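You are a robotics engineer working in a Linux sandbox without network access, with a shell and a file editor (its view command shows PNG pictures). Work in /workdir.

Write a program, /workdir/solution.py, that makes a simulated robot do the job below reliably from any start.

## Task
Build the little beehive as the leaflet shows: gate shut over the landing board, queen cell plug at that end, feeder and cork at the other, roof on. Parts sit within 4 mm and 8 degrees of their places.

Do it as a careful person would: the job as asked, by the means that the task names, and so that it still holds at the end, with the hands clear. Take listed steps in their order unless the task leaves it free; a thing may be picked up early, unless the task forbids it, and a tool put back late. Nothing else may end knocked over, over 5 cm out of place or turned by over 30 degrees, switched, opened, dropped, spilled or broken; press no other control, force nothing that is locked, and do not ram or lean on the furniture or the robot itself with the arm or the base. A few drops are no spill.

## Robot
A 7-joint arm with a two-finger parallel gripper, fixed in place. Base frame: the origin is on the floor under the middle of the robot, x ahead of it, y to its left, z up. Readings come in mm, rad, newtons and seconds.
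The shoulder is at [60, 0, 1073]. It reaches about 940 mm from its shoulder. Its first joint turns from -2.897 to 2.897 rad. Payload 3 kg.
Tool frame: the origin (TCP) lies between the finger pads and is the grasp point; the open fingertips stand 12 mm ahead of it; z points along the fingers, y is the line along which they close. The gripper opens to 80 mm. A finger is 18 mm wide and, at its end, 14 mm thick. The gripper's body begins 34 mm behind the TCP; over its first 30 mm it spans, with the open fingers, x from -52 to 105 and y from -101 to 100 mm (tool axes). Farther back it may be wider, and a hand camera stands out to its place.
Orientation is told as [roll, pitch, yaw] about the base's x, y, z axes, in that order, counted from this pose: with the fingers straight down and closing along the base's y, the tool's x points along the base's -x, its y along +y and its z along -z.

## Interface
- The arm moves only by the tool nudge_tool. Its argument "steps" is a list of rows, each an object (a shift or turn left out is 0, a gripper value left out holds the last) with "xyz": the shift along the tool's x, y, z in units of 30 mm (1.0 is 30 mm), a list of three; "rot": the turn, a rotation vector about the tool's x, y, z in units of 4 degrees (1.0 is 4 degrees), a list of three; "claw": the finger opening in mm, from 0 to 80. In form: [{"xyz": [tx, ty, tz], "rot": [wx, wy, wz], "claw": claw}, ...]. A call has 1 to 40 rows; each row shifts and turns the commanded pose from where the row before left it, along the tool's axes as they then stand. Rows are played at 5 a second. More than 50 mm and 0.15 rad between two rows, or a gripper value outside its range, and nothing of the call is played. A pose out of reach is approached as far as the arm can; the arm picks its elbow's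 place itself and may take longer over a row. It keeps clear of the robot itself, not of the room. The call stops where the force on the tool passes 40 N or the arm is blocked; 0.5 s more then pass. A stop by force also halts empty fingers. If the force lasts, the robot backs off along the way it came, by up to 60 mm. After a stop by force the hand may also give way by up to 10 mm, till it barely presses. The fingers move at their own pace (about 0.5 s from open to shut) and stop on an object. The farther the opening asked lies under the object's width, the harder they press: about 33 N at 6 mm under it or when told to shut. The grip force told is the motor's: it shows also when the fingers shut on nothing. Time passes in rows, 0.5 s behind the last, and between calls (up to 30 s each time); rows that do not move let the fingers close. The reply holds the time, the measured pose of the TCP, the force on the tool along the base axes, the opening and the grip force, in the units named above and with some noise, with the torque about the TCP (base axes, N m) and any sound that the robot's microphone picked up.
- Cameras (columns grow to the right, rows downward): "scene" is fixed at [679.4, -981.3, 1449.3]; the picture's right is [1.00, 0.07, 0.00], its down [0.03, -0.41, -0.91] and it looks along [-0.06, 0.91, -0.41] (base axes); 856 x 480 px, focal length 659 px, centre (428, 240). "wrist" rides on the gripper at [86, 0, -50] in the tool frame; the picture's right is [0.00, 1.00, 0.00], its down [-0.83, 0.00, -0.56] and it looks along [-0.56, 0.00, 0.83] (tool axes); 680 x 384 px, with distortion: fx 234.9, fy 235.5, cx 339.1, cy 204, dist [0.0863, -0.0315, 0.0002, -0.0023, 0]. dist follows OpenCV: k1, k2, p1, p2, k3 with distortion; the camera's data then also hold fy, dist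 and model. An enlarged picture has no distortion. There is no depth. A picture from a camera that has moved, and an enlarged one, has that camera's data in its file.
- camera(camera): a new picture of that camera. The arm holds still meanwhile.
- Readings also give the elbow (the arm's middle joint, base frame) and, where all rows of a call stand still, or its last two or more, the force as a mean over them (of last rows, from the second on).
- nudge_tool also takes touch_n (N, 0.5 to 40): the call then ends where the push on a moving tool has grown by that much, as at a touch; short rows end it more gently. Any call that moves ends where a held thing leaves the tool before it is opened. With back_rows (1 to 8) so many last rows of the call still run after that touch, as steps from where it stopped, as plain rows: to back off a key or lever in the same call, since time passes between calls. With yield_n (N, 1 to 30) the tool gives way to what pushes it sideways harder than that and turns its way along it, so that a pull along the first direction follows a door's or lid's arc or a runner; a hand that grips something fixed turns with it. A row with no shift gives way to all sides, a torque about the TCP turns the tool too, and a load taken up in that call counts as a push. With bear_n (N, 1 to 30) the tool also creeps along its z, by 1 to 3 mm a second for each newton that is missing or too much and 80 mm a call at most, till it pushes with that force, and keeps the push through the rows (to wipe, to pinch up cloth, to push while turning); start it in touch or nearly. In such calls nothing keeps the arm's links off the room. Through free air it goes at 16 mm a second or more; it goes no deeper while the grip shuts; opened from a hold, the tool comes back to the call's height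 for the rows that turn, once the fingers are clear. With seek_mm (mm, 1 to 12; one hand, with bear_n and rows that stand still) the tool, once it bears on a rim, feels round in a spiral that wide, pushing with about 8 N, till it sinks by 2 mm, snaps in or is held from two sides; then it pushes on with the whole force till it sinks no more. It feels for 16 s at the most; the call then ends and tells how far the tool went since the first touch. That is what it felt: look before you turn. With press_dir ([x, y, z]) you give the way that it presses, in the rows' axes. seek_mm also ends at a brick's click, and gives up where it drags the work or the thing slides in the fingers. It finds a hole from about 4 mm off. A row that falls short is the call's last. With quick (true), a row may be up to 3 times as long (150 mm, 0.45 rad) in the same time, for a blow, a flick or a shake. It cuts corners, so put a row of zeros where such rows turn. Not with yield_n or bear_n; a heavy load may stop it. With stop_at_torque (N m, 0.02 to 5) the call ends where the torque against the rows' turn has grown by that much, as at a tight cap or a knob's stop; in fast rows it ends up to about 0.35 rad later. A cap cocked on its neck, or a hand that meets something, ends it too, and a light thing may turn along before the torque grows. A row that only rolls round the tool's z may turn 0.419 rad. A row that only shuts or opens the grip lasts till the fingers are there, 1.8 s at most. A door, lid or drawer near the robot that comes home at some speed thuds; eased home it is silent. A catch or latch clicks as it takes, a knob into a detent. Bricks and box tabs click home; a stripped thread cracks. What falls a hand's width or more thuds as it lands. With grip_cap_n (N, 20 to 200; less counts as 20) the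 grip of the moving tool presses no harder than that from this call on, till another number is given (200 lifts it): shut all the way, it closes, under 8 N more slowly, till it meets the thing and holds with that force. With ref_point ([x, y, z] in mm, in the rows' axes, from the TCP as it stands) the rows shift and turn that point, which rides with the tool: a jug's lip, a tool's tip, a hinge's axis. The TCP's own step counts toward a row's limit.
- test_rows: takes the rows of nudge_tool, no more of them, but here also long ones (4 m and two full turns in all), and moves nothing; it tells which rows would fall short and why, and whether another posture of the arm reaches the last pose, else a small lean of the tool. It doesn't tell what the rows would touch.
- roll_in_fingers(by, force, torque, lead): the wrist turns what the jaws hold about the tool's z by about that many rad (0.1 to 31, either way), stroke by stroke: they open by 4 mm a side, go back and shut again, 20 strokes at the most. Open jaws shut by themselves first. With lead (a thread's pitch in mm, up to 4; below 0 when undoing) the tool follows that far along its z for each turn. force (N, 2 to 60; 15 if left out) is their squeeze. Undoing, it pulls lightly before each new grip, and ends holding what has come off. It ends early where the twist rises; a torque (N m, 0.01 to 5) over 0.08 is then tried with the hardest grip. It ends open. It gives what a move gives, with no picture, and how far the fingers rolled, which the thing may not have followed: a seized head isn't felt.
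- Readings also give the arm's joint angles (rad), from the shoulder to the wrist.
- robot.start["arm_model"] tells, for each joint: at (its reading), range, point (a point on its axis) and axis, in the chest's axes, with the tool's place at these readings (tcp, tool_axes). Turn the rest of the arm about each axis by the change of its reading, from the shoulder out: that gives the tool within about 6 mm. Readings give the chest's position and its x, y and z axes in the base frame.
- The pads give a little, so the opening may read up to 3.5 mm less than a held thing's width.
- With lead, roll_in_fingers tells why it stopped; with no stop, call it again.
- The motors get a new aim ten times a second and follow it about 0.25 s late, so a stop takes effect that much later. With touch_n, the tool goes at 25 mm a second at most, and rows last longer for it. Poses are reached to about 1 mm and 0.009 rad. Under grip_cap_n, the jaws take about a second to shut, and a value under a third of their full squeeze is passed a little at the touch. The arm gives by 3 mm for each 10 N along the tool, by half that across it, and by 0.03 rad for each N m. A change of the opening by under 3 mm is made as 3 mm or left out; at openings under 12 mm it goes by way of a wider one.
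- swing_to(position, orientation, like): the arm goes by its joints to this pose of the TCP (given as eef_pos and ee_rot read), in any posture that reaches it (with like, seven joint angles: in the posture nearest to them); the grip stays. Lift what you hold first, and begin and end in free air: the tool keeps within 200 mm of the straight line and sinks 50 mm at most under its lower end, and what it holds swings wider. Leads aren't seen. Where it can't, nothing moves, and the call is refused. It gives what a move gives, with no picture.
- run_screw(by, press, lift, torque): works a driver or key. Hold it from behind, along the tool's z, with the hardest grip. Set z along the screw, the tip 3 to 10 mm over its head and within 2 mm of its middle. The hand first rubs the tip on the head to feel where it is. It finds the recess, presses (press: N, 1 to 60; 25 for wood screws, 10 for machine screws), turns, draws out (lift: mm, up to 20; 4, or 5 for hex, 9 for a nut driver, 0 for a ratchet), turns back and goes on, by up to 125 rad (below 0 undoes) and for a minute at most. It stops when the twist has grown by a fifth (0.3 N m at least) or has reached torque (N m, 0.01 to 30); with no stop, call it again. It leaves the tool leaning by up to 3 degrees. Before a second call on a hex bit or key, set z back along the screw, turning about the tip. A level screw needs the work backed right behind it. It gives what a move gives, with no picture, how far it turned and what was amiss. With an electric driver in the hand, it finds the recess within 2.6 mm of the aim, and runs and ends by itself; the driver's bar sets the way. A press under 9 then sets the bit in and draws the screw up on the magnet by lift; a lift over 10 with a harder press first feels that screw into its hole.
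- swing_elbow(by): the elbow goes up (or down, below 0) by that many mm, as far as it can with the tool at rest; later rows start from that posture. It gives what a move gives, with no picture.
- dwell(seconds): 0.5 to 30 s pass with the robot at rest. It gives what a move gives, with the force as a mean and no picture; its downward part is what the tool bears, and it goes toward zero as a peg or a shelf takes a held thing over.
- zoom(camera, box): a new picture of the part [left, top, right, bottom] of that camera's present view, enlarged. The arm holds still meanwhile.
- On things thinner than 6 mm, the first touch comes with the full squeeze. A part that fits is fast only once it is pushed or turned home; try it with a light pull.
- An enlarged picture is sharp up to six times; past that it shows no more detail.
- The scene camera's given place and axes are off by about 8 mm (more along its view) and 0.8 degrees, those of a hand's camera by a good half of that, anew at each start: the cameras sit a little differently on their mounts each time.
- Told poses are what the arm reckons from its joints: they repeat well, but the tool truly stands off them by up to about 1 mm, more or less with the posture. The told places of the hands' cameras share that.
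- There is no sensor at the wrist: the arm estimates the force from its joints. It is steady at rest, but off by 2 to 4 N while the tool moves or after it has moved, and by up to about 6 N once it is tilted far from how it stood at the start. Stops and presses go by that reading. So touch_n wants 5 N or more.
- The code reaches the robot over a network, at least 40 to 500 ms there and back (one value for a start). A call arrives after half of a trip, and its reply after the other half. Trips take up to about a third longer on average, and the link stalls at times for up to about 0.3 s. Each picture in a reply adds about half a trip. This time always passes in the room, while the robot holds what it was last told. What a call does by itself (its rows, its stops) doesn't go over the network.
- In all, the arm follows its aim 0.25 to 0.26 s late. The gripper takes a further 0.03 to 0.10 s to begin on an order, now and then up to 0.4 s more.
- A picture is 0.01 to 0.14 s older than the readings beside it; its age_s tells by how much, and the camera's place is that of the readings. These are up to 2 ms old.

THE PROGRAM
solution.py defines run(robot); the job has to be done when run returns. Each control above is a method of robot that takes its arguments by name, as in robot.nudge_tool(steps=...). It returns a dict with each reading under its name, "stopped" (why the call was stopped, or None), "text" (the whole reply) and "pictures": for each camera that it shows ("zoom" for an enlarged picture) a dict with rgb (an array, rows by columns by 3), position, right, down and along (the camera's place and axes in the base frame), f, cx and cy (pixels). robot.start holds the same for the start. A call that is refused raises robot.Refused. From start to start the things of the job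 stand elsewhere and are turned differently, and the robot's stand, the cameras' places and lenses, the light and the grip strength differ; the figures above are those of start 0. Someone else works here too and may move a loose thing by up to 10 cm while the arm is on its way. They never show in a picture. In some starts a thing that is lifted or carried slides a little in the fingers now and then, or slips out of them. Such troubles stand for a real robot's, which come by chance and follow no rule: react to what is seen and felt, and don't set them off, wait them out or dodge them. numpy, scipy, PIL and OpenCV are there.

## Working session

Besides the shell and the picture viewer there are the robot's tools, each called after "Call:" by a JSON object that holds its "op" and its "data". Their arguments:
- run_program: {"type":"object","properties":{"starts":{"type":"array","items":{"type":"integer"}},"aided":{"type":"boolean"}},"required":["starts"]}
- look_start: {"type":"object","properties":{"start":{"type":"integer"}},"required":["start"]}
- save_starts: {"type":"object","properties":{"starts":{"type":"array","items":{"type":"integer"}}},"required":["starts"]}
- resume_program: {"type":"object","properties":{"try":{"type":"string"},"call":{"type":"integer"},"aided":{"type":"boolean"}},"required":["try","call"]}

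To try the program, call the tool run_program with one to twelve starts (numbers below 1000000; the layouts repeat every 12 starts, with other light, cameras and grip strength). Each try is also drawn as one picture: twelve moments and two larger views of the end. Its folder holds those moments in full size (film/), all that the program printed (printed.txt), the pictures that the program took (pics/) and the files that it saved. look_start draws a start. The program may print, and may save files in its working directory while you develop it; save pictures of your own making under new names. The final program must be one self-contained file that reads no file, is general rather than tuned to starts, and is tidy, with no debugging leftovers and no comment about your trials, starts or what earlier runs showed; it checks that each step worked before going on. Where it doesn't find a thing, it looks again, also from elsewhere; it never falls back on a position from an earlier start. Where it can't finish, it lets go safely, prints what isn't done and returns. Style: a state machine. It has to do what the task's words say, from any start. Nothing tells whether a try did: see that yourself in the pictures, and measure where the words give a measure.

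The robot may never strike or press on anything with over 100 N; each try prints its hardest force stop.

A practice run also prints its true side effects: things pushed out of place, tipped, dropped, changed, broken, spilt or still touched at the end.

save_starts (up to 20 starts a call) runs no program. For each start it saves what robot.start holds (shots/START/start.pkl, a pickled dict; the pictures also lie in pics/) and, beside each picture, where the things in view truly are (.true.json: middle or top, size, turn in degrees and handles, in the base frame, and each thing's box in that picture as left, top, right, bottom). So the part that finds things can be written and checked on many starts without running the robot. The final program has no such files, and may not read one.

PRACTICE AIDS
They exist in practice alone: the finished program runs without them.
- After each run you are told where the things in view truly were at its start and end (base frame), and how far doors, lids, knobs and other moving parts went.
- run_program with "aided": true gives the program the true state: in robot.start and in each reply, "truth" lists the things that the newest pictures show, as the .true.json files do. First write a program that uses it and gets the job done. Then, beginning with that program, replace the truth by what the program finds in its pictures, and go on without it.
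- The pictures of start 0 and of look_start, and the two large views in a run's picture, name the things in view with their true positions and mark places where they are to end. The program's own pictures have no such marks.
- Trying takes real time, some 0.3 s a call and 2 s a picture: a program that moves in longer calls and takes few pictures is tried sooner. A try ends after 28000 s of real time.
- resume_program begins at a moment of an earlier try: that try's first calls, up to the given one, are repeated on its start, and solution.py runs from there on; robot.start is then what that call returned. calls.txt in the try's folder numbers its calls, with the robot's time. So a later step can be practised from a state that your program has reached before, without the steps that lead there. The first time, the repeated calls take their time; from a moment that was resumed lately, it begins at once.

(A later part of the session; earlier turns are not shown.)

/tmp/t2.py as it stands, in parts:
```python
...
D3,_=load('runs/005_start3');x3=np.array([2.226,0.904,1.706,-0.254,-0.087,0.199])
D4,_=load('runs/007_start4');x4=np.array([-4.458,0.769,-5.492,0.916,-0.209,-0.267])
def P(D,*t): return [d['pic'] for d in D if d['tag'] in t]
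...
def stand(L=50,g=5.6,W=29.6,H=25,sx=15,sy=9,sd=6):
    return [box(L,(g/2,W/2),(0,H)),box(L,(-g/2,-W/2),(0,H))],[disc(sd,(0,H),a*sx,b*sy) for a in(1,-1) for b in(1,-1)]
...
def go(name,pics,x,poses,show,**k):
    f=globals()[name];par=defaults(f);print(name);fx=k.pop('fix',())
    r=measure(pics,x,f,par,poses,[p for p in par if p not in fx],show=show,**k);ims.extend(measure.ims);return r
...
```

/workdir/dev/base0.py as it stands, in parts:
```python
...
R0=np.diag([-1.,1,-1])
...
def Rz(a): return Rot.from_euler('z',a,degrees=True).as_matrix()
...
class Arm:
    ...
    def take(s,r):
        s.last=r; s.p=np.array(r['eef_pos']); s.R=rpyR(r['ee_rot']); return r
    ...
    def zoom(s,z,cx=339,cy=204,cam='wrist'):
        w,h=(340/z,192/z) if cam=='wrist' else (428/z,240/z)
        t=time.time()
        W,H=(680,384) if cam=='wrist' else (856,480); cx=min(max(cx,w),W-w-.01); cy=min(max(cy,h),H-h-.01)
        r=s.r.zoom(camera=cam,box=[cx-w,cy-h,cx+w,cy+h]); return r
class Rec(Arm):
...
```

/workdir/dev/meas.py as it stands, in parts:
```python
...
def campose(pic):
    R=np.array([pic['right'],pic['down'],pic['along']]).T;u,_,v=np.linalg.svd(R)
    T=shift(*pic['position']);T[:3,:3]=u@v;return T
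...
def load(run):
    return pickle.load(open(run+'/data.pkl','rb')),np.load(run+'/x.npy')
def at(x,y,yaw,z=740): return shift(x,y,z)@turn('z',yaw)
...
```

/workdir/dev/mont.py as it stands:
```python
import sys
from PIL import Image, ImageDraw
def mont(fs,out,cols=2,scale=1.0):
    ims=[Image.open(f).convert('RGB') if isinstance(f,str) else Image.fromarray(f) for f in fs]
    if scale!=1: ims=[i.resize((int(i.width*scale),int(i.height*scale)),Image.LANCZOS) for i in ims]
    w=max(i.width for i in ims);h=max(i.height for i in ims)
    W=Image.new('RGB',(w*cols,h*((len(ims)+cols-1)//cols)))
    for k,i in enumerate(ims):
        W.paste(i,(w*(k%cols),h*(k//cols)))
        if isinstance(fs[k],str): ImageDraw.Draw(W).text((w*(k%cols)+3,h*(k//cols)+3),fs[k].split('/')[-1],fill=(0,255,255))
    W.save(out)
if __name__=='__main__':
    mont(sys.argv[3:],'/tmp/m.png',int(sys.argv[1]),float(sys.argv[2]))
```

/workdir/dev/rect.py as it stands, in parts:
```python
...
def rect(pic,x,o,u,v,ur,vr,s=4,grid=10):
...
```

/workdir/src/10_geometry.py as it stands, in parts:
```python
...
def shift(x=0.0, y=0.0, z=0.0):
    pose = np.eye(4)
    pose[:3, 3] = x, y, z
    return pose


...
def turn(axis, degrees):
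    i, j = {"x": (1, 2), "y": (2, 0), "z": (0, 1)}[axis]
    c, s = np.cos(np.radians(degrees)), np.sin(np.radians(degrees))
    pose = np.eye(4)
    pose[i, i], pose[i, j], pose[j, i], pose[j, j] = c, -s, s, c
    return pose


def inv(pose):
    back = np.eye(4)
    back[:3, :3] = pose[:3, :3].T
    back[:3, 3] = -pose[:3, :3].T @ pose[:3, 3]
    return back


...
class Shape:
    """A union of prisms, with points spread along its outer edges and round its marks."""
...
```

View /tmp/m.png

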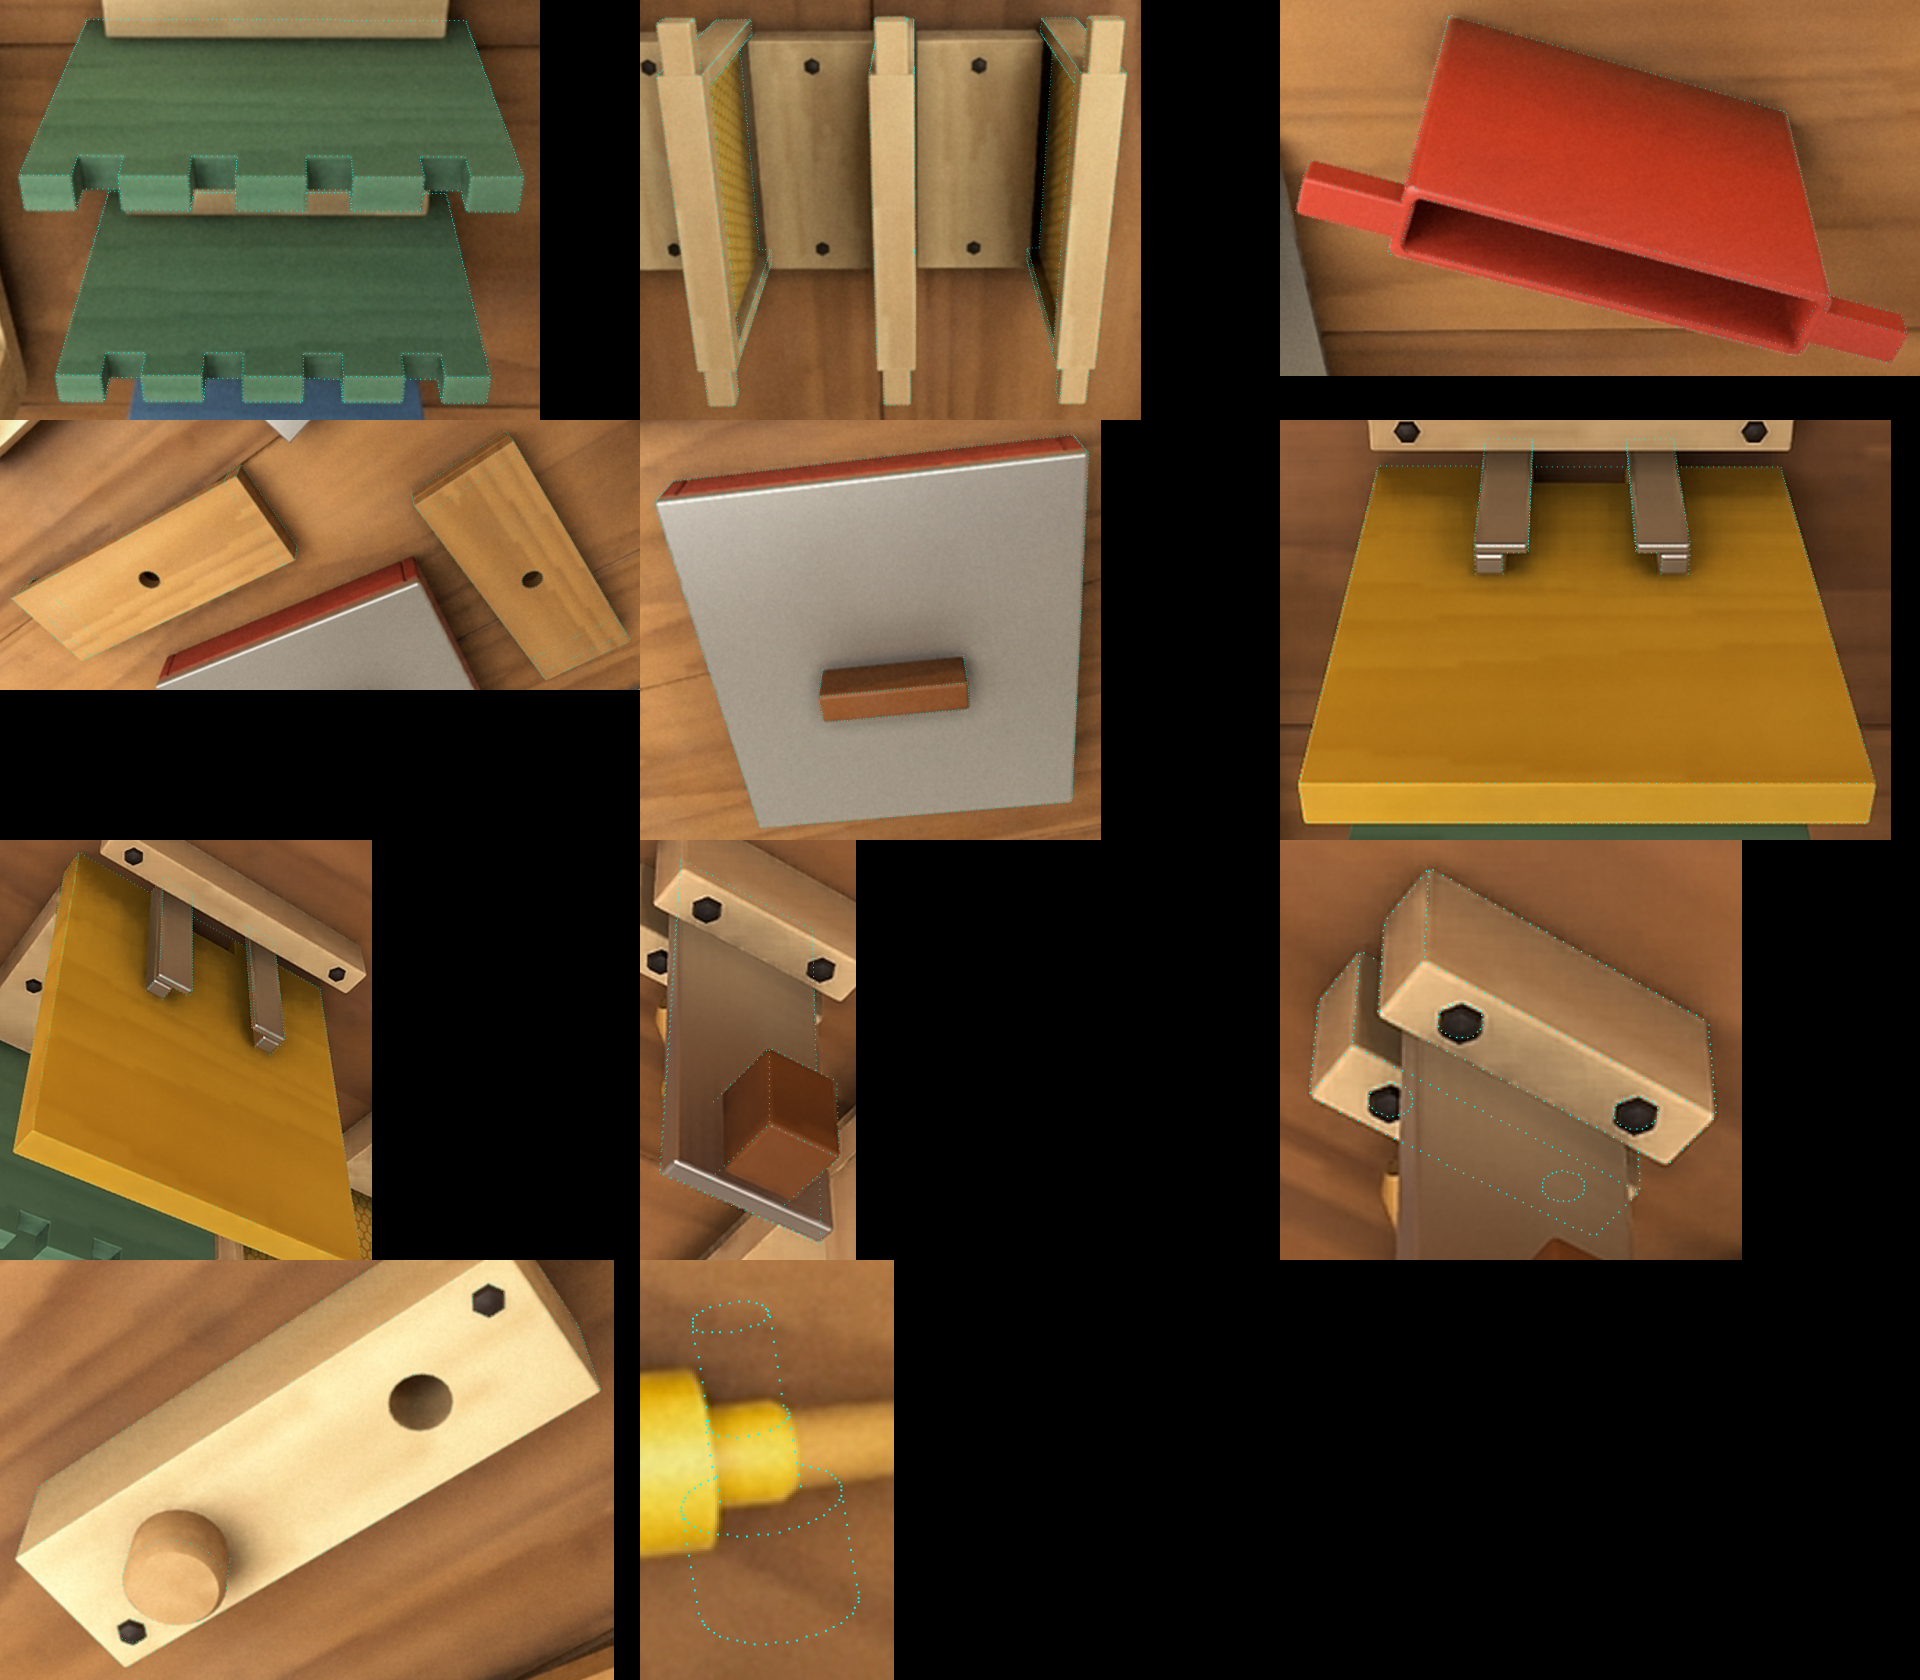

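```bash
cd /workdir; cp dev/meas2.py /tmp/t2.py; cat >> /tmp/t2.py <<'E'
def gate(W=36,t=5,H=90,kw=16,kd=20,k0=68,k1=86):
    return [box(W,t,(0,H)),box(kw,(t/2-kd,-t/2),(k0,k1))],[]
st=Shape(*stand(g=6.6,W=30,H=21))
go('gate',P(D4,'gate'),x4,[at(558.2,148.1,-45)@turn('x',2)],[4,5],Rs=(3,3,2),tilt=True,occl=[(st,at(558.2,148.1,-44.9))],fix=('t',))
go('plug',P(D3,'small'),x3,[at(534.5,156.5,-13,750)@shift(14,0,0)@turn('y',90)],[2],Rs=(9,7,5,3,2),tilt=True)
from rect import rect
R=turn('z',-13)[:3,:3]
ims=[cv2.resize(i,None,fx=min(640/i.shape[1],420/i.shape[0]),fy=min(640/i.shape[1],420/i.shape[0]),interpolation=cv2.INTER_AREA) for i in ims]
ims.append(rect(P(D3,'small')[2],x3,[534.5,156.5,750],R[:,0],R[:,1],(-26,26),(-16,16),12,5))
R=turn('z',-45)[:3,:3]
ims.append(rect(P(D4,'entr')[0],x4,[324.58,381.18,795],R[:,0],R[:,1],(-32,32),(-24,4),10,5))
ims.append(rect(P(D4,'entr')[2],x4,np.array([324.58,381.18,740])-R[:,1]*14.5,R[:,0],UP,(-45,45),(0,62),6.5,5))
mont(ims,'/tmp/m.png',3)
E
time python3 /tmp/t2.py
```

```text
gate
{'W': 35.74, 'H': 89.5, 'kw': 15.71, 'kd': 20.18, 'k0': 68.07, 'k1': 87.44} rms 0.37 2168 jit 0.09
  pose [558.2  148.13 739.99] -45.02 [5.000e-04 3.480e-02 9.994e-01]
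plug
{'hd': 20.11, 'H': 42.51, 'hh': 13.89, 'nd': 11.08, 'nh': 9.72, 'cd': 8.25, 'tip': 4.49} rms 0.392 721 jit 0.1
  pose [548.54 153.84 749.88] 75.54 [-9.992e-01  4.050e-02  7.000e-04]
real	0m2.828s
user	0m4.747s
sys	0m0.096s
```

View /tmp/m.png

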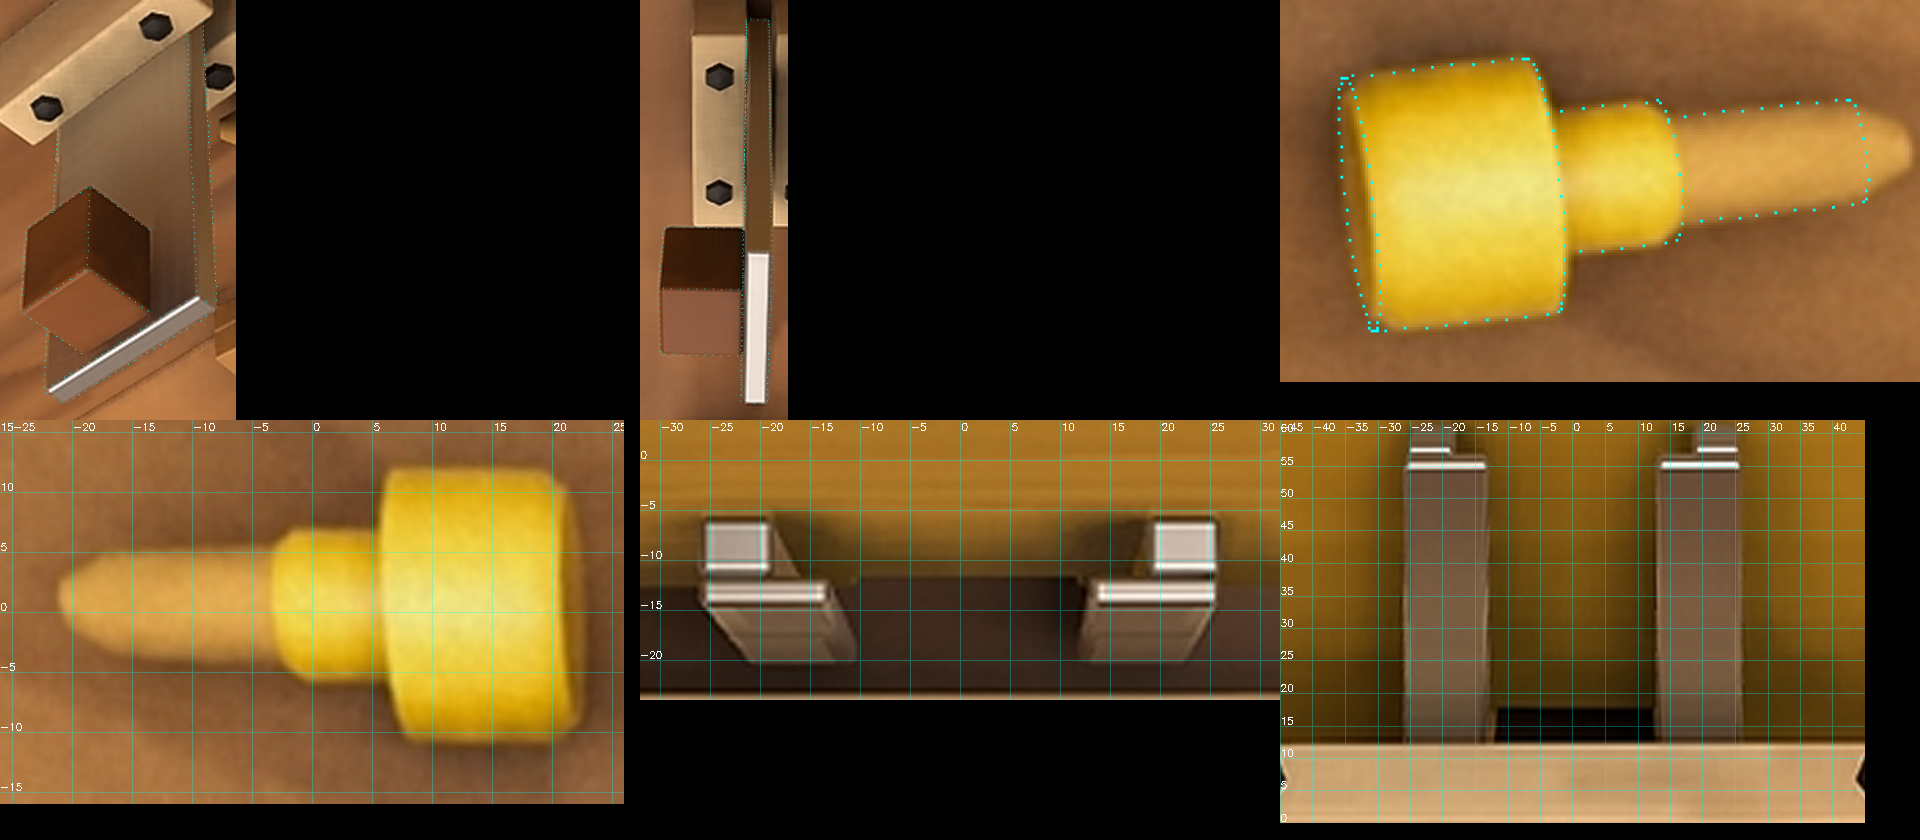

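```bash
cd /workdir
cat dev/base0.py > solution.py; cat >> solution.py <<'E'
def run(robot):
    a=Rec(robot)
    P=np.array([700,-100,900.]);R=Rz(20)@R0
    a.go(P,R)
    def rep(t,r):
        a.take(r);print(t,r['time'],(a.p-P).round(1),np.degrees(Rot.from_matrix(a.R@R.T).as_rotvec()).round(2),r['ft_force'],r['moment'],r['finger_gap'],r['stopped'])
    def mv(d,n=1,still=0,**k):
        return robot.nudge_tool(steps=[{'xyz':(R.T@np.array(d,float)/30/n).tolist()}]*n+[{}]*still,**k)
    rep('arr',a.last)
    for i in range(3): rep('dw',robot.dwell(seconds=.5))
    for d,n in [((0,0,-20),2),((0,0,-3),1),((0,0,-3),1),((.4,0,0),1),((.4,0,0),1),((0,.4,0),1),((0,.4,0),1),((0,0,-3),1),((0,0,-3),1),((0,0,-3),1),((0,0,5),1),((0,0,-3),1),((0,0,-3),1),((-3,0,0),1),((0,0,-3),1),((0,0,-3),1)]:
        P=P+d;rep(str(d),mv(d,n))
    rep('dw',robot.dwell(seconds=1))
    P=np.array([800,-170,790.]);a.cp=np.array([697.8,-99.2,858.]);a.go([800,-170,858],R);a.go(P,R)
    rep('shut',robot.nudge_tool(steps=[{'claw':0}]))
    r=mv((0,0,-50),20,touch_n=5);rep('touch',r);print(r['text'])
    rep('dw',robot.dwell(seconds=.5))
    rep('still',mv((0,0,0)))
    for i in range(3): rep('dn',mv((0,0,-1),still=2))
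    rep('up',mv((0,0,20)))
    r=mv((0,0,-30),30,touch_n=5);rep('touch',r)
    rep('up',mv((0,0,10)))
    r=mv((0,0,-30),60,touch_n=5) if 0 else mv((0,0,-14),28,touch_n=3);rep('touch',r)
    rep('up',mv((0,0,50),2))
E
```

```text
(no output)
```

Call:
{"op": "run_program", "data": {"starts": [1]}}

```text
start 1: the program ran to its end; ended at 49 s after 35 calls; force stops 0; side effects: none; picture: runs/008_start1/film.png
truly, at the start (base frame, mm): hive floor middle [546.0, 502.0, 816.0], turned 133.0 degrees; notched side wall middle [315.0, 513.0, 790.0], turned -45.0 degrees; notched side wall middle [364.0, 562.0, 790.0], turned -45.0 degrees; blue end wall middle [414.0, 612.0, 804.0], turned -45.0 degrees; entrance wall middle [251.0, 449.0, 804.0], turned -45.0 degrees; wax frame middle [141.0, 587.0, 782.0], turned -45.0 degrees; wax frame middle [187.0, 633.0, 782.0], turned -45.0 degrees; wax frame middle [233.0, 679.0, 782.0], turned -45.0 degrees; red feeder middle [361.0, 796.0, 782.0], turned 46.0 degrees; entrance gate middle [422.0, 303.0, 745.0], turned 102.0 degrees; cover board middle [604.0, 321.0, 748.0], turned 12.0 degrees; cover board middle [713.0, 121.0, 748.0], turned -25.0 degrees; queen cell plug middle [504.0, 255.0, 750.0], turned -117.0 degrees; cork stopper middle [626.0, 74.0, 773.0], turned -45.0 degrees; hive roof middle [890.0, 319.0, 766.0], turned -120.0 degrees
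truly, at the end (base frame, mm): hive floor middle [546.0, 502.0, 816.0], turned 133.0 degrees; notched side wall middle [315.0, 513.0, 790.0], turned -45.0 degrees; notched side wall middle [364.0, 562.0, 790.0], turned -45.0 degrees; entrance wall middle [251.0, 449.0, 804.0], turned -45.0 degrees; wax frame middle [141.0, 587.0, 782.0], turned -45.0 degrees; wax frame middle [187.0, 633.0, 782.0], turned -45.0 degrees; wax frame middle [233.0, 679.0, 782.0], turned -45.0 degrees; entrance gate middle [422.0, 303.0, 745.0], turned 102.0 degrees; cover board middle [713.0, 121.0, 748.0], turned -25.0 degrees; queen cell plug middle [504.0, 255.0, 750.0], turned -117.0 degrees; cork stopper middle [626.0, 74.0, 773.0], turned -45.0 degrees; hive roof middle [890.0, 319.0, 766.0], turned -120.0 degrees; iron trivet middle [1220.0, -308.0, 774.0], turned -45.0 degrees
.1 -1.1 -0.3] [ 0.11  0.04 -0.12] [1.4, 0.9, -0.5] [0.05, 0.33, -0.13] 80.0 None
(0, 0, -3) 19.8 [-0.1 -0.6 -0.5] [ 0.11  0.04 -0.  ] [2.8, 0.9, -1.5] [-0.08, 0.46, 0.08] 80.0 None
(0, 0, -3) 20.7 [ 0.1 -0.7 -1. ] [ 0.11  0.04 -0.12] [1.4, -0.7, -0.8] [0.02, 0.45, 0.19] 80.0 None
dw 22.3 [ 0.1 -0.6 -0.5] [ 0.11  0.04 -0.12] [1.9, -1.0, -1.1] [0.1, 0.51, 0.1] 80.0 None
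shut 26.6 [-0.7 -0.7 -0.2] [ 0.11  0.04 -0.12] [2.0, -0.8, -2.0] [0.15, 0.32, -0.06] 0.0 None
touch 30.7 [ -0.8  -0.7 -37.8] [ 0.11  0.04 -0.12] [2.4, 0.3, 1.4] [0.11, 0.49, -0.09] 0.0 stopped in row 17: the force on the tool changed by as much as was asked; the commanded pose now lies on the row's line, as far along as the tool got
time: 30.7
eef_pos: [799.2, -170.7, 752.2]
ee_rot: [0.002, 0.0, 0.347]
ft_force: [2.4, 0.3, 1.4]
moment: [0.11, 0.49, -0.09]
finger_gap: 0.0
grasp_force: 31.3
joint angles: [-0.003, 1.159, -0.351, 1.117, 0.405, 0.93, -0.747]
elbow: [380.9, -28.9, 1128.0]
joints allow a turn about the tool's z of: [2.967, -3.142]
chest position: [0.5, -0.1, 1073.1]
chest axes: [[1.0, 0.0, 0.0], [0.0, 1.0, 0.0], [0.0, 0.0, 1.0]]
stopped in row 17: the force on the tool changed by as much as was asked; the commanded pose now lies on the row's line, as far along as the tool got
dw 31.8 [ -0.6  -0.7 -37.8] [ 0.11  0.04 -0.12] [3.0, 0.1, 0.9] [0.12, 0.48, -0.09] 0.0 None
still 32.6 [ -0.6  -0.7 -37.8] [ 0.11  0.04 -0.12] [3.0, 0.2, 1.0] [0.12, 0.48, -0.09] 0.0 None
dn 33.9 [ -0.6  -0.7 -37.8] [ 0.11  0.04 -0.12] [2.4, 0.3, 3.4] [0.12, 0.48, -0.1] 0.0 None
dn 35.1 [ -0.6  -0.7 -37.8] [ 0.11  0.04 -0.12] [1.2, 0.6, 5.2] [0.13, 0.49, -0.11] 0.0 None
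dn 36.4 [ -0.6  -0.7 -37.8] [ 0.11  0.04 -0.12] [0.2, 0.8, 7.0] [0.13, 0.52, -0.09] 0.0 None
up 37.3 [ -0.6  -0.1 -21.5] [ 0.11  0.04 -0.12] [1.7, 0.3, -0.8] [-0.07, 0.08, -0.06] 0.0 None
touch 42.2 [ -0.6  -0.7 -37.7] [ 0.11  0.04 -0.12] [1.4, -0.1, 0.0] [0.23, 0.19, 0.13] 0.0 stopped in row 21: the force on the tool changed by as much as was asked; the commanded pose now lies on the row's line, as far along as the tool got
up 43.0 [ -0.8  -0.3 -28.4] [ 0.11  0.04 -0.12] [0.5, 0.8, -1.6] [0.01, 0.15, -0.07] 0.0 None
touch 48.1 [ -0.7  -0.5 -37.6] [ 0.11  0.04 -0.12] [2.1, 0.0, -0.1] [0.04, 0.37, 0.11] 0.0 stopped in row 22: the force on the tool changed by as much as was asked; the commanded pose now lies on the row's line, as far along as the tool got
up 49.1 [-1.2 -0.2 12.6] [ 0.11  0.04 -0.12] [1.7, 0.9, -1.8] [-0.03, 0.36, -0.16] 0.0 None
```

```bash
cd /workdir; head -21 runs/008_start1/printed.txt; python3 - <<'E'
exec(open('/workdir/dev/meas.py').read())
for run in ('runs/005_start3','runs/007_start4'):
    D,_=load(run);A=[]
    for d in D:
        if d['cam']!='wrist':continue
        T=shift(*d['p']);T[:3,:3]=d['R'];M=inv(T)@campose(d['pic']);A.append(np.r_[M[:3,3],M[:3,2],M[:3,0]])
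    print(np.mean(A,0).round(4),np.std(A,0).round(4))
E
```

```text
arr 3.8 [-0.5 -0.9 -0.8] [ 0.11  0.04 -0.  ] [2.4, 0.0, -1.0] [-0.02, 0.42, -0.01] 80.0 None
dw 4.9 [-0.5 -0.6 -0.5] [ 0.11  0.04 -0.  ] [2.4, 0.0, -1.0] [-0.01, 0.43, -0.02] 80.0 None
dw 6.1 [-0.5 -0.6 -0.5] [ 0.11  0.04 -0.  ] [2.4, 0.0, -1.0] [-0.02, 0.42, -0.02] 80.0 None
dw 7.2 [-0.5 -0.6 -0.5] [ 0.11  0.04 -0.  ] [2.4, 0.0, -1.0] [-0.02, 0.41, -0.02] 80.0 None
(0, 0, -20) 8.2 [-0.6 -0.6 -0.6] [ 0.11  0.04 -0.12] [2.6, -0.9, 0.6] [0.0, 0.35, 0.12] 80.0 None
(0, 0, -3) 9.1 [-0.7 -0.4 -0.7] [ 0.11  0.04 -0.12] [3.0, -0.1, -1.2] [0.0, 0.42, 0.15] 80.0 None
(0, 0, -3) 9.9 [-0.3 -0.5 -0.1] [ 0.11  0.04 -0.12] [2.4, 0.4, -1.0] [-0.03, 0.33, 0.17] 80.0 None
(0.4, 0, 0) 10.7 [-0.7 -0.4  0.1] [ 0.11  0.04 -0.12] [2.4, 0.5, -1.0] [-0.03, 0.33, 0.17] 80.0 None
(0.4, 0, 0) 11.5 [-0.3  0.  -1. ] [ 0.11  0.04 -0.12] [1.3, 1.0, -0.7] [-0.21, 0.24, 0.08] 80.0 None
(0, 0.4, 0) 12.4 [-0.2 -0.3 -0.9] [ 0.11  0.04 -0.12] [1.2, 1.0, -0.7] [-0.21, 0.24, 0.08] 80.0 None
(0, 0.4, 0) 13.2 [-0.2 -0.7 -0.9] [ 0.11  0.04 -0.12] [1.3, 1.0, -0.6] [-0.21, 0.25, 0.08] 80.0 None
(0, 0, -3) 14.0 [-0.4 -0.9 -0.3] [ 0.11  0.04 -0.12] [1.0, 0.4, 0.2] [0.03, 0.27, 0.15] 80.0 None
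(0, 0, -3) 14.9 [-0.2 -0.8 -0.6] [ 0.11  0.04 -0.12] [1.7, 0.3, -1.0] [0.01, 0.35, 0.08] 80.0 None
(0, 0, -3) 15.7 [-0.1 -0.9 -0.8] [ 0.11  0.04 -0.  ] [2.4, 0.4, -0.7] [0.05, 0.44, 0.15] 80.0 None
(0, 0, 5) 16.5 [-0.8 -0.4 -1.1] [ 0.11  0.04 -0.12] [2.8, 1.4, -1.5] [-0.14, 0.39, -0.01] 80.0 None
(0, 0, -3) 17.3 [-0.5 -0.  -0.1] [ 0.11  0.04 -0.12] [3.1, 0.1, 0.0] [0.06, 0.33, 0.09] 80.0 None
(0, 0, -3) 18.2 [-0.5 -0.3 -0.2] [ 0.11  0.04 -0.12] [0.9, 0.8, -0.5] [-0.04, 0.24, -0.09] 80.0 None
(-3, 0, 0) 19.0 [-0.1 -1.1 -0.3] [ 0.11  0.04 -0.12] [1.4, 0.9, -0.5] [0.05, 0.33, -0.13] 80.0 None
(0, 0, -3) 19.8 [-0.1 -0.6 -0.5] [ 0.11  0.04 -0.  ] [2.8, 0.9, -1.5] [-0.08, 0.46, 0.08] 80.0 None
(0, 0, -3) 20.7 [ 0.1 -0.7 -1. ] [ 0.11  0.04 -0.12] [1.4, -0.7, -0.8] [0.02, 0.45, 0.19] 80.0 None
dw 22.3 [ 0.1 -0.6 -0.5] [ 0.11  0.04 -0.12] [1.9, -1.0, -1.1] [0.1, 0.51, 0.1] 80.0 None
[ 8.57138e+01 -4.45000e-02 -4.97172e+01 -5.62500e-01 -1.00000e-04
  8.26800e-01 -6.00000e-04  1.00000e+00 -3.00000e-04] [4.321e-01 5.247e-01 2.642e-01 6.000e-04 6.000e-04 4.000e-04 5.000e-04
 0.000e+00 8.000e-04]
[ 8.63412e+01  1.07300e-01 -4.99101e+01 -5.62100e-01 -3.00000e-04
  8.27100e-01 -3.00000e-04  1.00000e+00  2.00000e-04] [0.3925 0.2617 0.206  0.0005 0.0005 0.0004 0.0006 0.     0.0006]
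```

```bash
cd /workdir; cat dev/base0.py > solution.py; cat >> solution.py <<'E'
def run(robot):
    a=Rec(robot)
    P=np.array([600,200,1000.]);R=Rz(60)@R0
    a.go(P,R)
    def rep(t,r):
        a.take(r);c=robot.zoom(camera='wrist',box=[300,180,380,225])['pictures']['zoom']
        C=np.array([c['right'],c['down'],c['along']]).T
        N=np.array([[0,1,0],[-.8269,0,-.5623],[-.5623,0,.8269]]).T
        RR=C@N.T
        print(t,(a.p-P).round(1),(c['position']-RR@[86,0,-49.8]-P).round(2),np.degrees(Rot.from_matrix(RR@R.T).as_rotvec()).round(2))
    def mv(d,n=1,still=0,**k):
        return robot.nudge_tool(steps=[{'xyz':(R.T@np.array(d,float)/30/n).tolist()}]*n+[{}]*still,**k)
    rep('arr',a.last)
    for i in range(2): rep('dw',robot.dwell(seconds=.5))
    for d,n in [((0,0,-20),2),((0,0,-3),1),((0,0,-3),1),((.4,0,0),1),((.4,0,0),1),((0,.4,0),1),((0,.4,0),1),((0,0,-3),1),((0,0,-3),1),((0,0,5),1),((0,0,-3),1),((0,0,-3),1),((-3,0,0),1),((0,0,-3),1),((0,0,-3),1),((0,30,0),1),((0,0,-3),1),((0,0,-3),1)]:
        P=P+d;rep(str(d),mv(d,n))
    rep('dw',robot.dwell(seconds=1))
E
```

```text
(no output)
```

Call:
{"op": "run_program", "data": {"starts": [1]}}

```text
start 1: the program ran to its end; ended at 26 s after 44 calls; force stops 0; side effects: none; picture: runs/009_start1/film.png
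truly, at the start (base frame, mm): hive floor middle [546.0, 502.0, 816.0], turned 133.0 degrees; notched side wall middle [315.0, 513.0, 790.0], turned -45.0 degrees; notched side wall middle [364.0, 562.0, 790.0], turned -45.0 degrees; blue end wall middle [414.0, 612.0, 804.0], turned -45.0 degrees; entrance wall middle [251.0, 449.0, 804.0], turned -45.0 degrees; wax frame middle [141.0, 587.0, 782.0], turned -45.0 degrees; wax frame middle [187.0, 633.0, 782.0], turned -45.0 degrees; wax frame middle [233.0, 679.0, 782.0], turned -45.0 degrees; red feeder middle [361.0, 796.0, 782.0], turned 46.0 degrees; entrance gate middle [422.0, 303.0, 745.0], turned 102.0 degrees; cover board middle [604.0, 321.0, 748.0], turned 12.0 degrees; cover board middle [713.0, 121.0, 748.0], turned -25.0 degrees; queen cell plug middle [504.0, 255.0, 750.0], turned -117.0 degrees; cork stopper middle [626.0, 74.0, 773.0], turned -45.0 degrees; hive roof middle [890.0, 319.0, 766.0], turned -120.0 degrees
truly, at the end (base frame, mm): hive floor middle [546.0, 502.0, 816.0], turned 133.0 degrees; notched side wall middle [315.0, 513.0, 790.0], turned -45.0 degrees; notched side wall middle [364.0, 562.0, 790.0], turned -45.0 degrees; blue end wall middle [414.0, 612.0, 804.0], turned -45.0 degrees; entrance wall middle [251.0, 449.0, 804.0], turned -45.0 degrees; wax frame middle [141.0, 587.0, 782.0], turned -45.0 degrees; wax frame middle [187.0, 633.0, 782.0], turned -45.0 degrees; wax frame middle [233.0, 679.0, 782.0], turned -45.0 degrees; red feeder middle [361.0, 796.0, 782.0], turned 46.0 degrees; entrance gate middle [422.0, 303.0, 745.0], turned 102.0 degrees; cover board middle [604.0, 321.0, 748.0], turned 12.0 degrees; cover board middle [713.0, 121.0, 748.0], turned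 -25.0 degrees; queen cell plug middle [504.0, 255.0, 750.0], turned -117.0 degrees; cork stopper middle [626.0, 74.0, 773.0], turned -45.0 degrees; hive roof middle [890.0, 319.0, 766.0], turned -120.0 degrees
arr [-0.1 -0.4 -0.2] [-0.45  0.51 -0.37] [ 0.09 -0.01 -0.19]
dw [-0.2 -0.4 -0.3] [-0.5   0.6  -0.36] [ 0.09 -0.02 -0.22]
dw [-0.2 -0.5 -0.3] [-0.5   0.59 -0.36] [ 0.09 -0.02 -0.22]
(0, 0, -20) [ 0.  -0.3 -0.3] [-0.12  0.28 -0.33] [ 0.11 -0.04 -0.26]
(0, 0, -3) [ 0.1 -0.6 -0.2] [-0.06  0.27 -0.56] [ 0.09 -0.02 -0.25]
(0, 0, -3) [-0.1 -0.3 -0.7] [-0.1   0.17 -0.59] [ 0.08 -0.01 -0.23]
(0.4, 0, 0) [-0.4 -0.2 -0.5] [-0.49  0.28 -0.46] [ 0.09 -0.03 -0.22]
(0.4, 0, 0) [ 0.   0.  -0.4] [ 0.04  0.68 -0.46] [ 0.1  -0.03 -0.24]
(0, 0.4, 0) [ 0.  -0.3 -0.3] [-0.06  0.29 -0.44] [ 0.1  -0.03 -0.24]
(0, 0.4, 0) [ 0.  -0.7 -0.4] [-0.07 -0.12 -0.45] [ 0.1  -0.03 -0.24]
(0, 0, -3) [ 0.2 -1.1 -0.2] [-0.1  -0.32 -0.28] [ 0.09 -0.01 -0.23]
(0, 0, -3) [ 0.1 -1.  -0.8] [ 0.04 -0.45 -0.58] [ 0.08 -0.02 -0.25]
(0, 0, 5) [ 0.2 -0.8  0.3] [-0.28 -0.28  0.3 ] [ 0.12 -0.05 -0.22]
(0, 0, -3) [ 0.1 -1.1 -0.2] [-0.08 -0.44 -0.27] [ 0.09 -0.   -0.25]
(0, 0, -3) [ 0.1 -0.5 -0.5] [-0.07 -0.12 -0.47] [ 0.09 -0.02 -0.24]
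(-3, 0, 0) [-0.3 -0.6 -0.2] [-0.16  0.2  -0.43] [ 0.11 -0.05 -0.23]
(0, 0, -3) [-0.1 -0.6  0.1] [-0.06  0.07 -0.36] [ 0.09 -0.03 -0.24]
(0, 0, -3) [ 0.  -0.6 -0.4] [-0.08 -0.02 -0.57] [ 0.1  -0.01 -0.24]
(0, 30, 0) [-0.2 -0.4  0.4] [-0.39  0.55 -0.  ] [ 0.06 -0.01 -0.23]
(0, 0, -3) [-0.2 -0.5 -0.3] [-0.38  0.09  0.04] [ 0.1  -0.02 -0.23]
(0, 0, -3) [ 0.  -0.2 -0.5] [-0.29  0.09 -0.67] [ 0.09 -0.02 -0.22]
dw [ 0.1 -0.2 -0.4] [-0.29  0.19 -0.56] [ 0.09 -0.03 -0.21]
```

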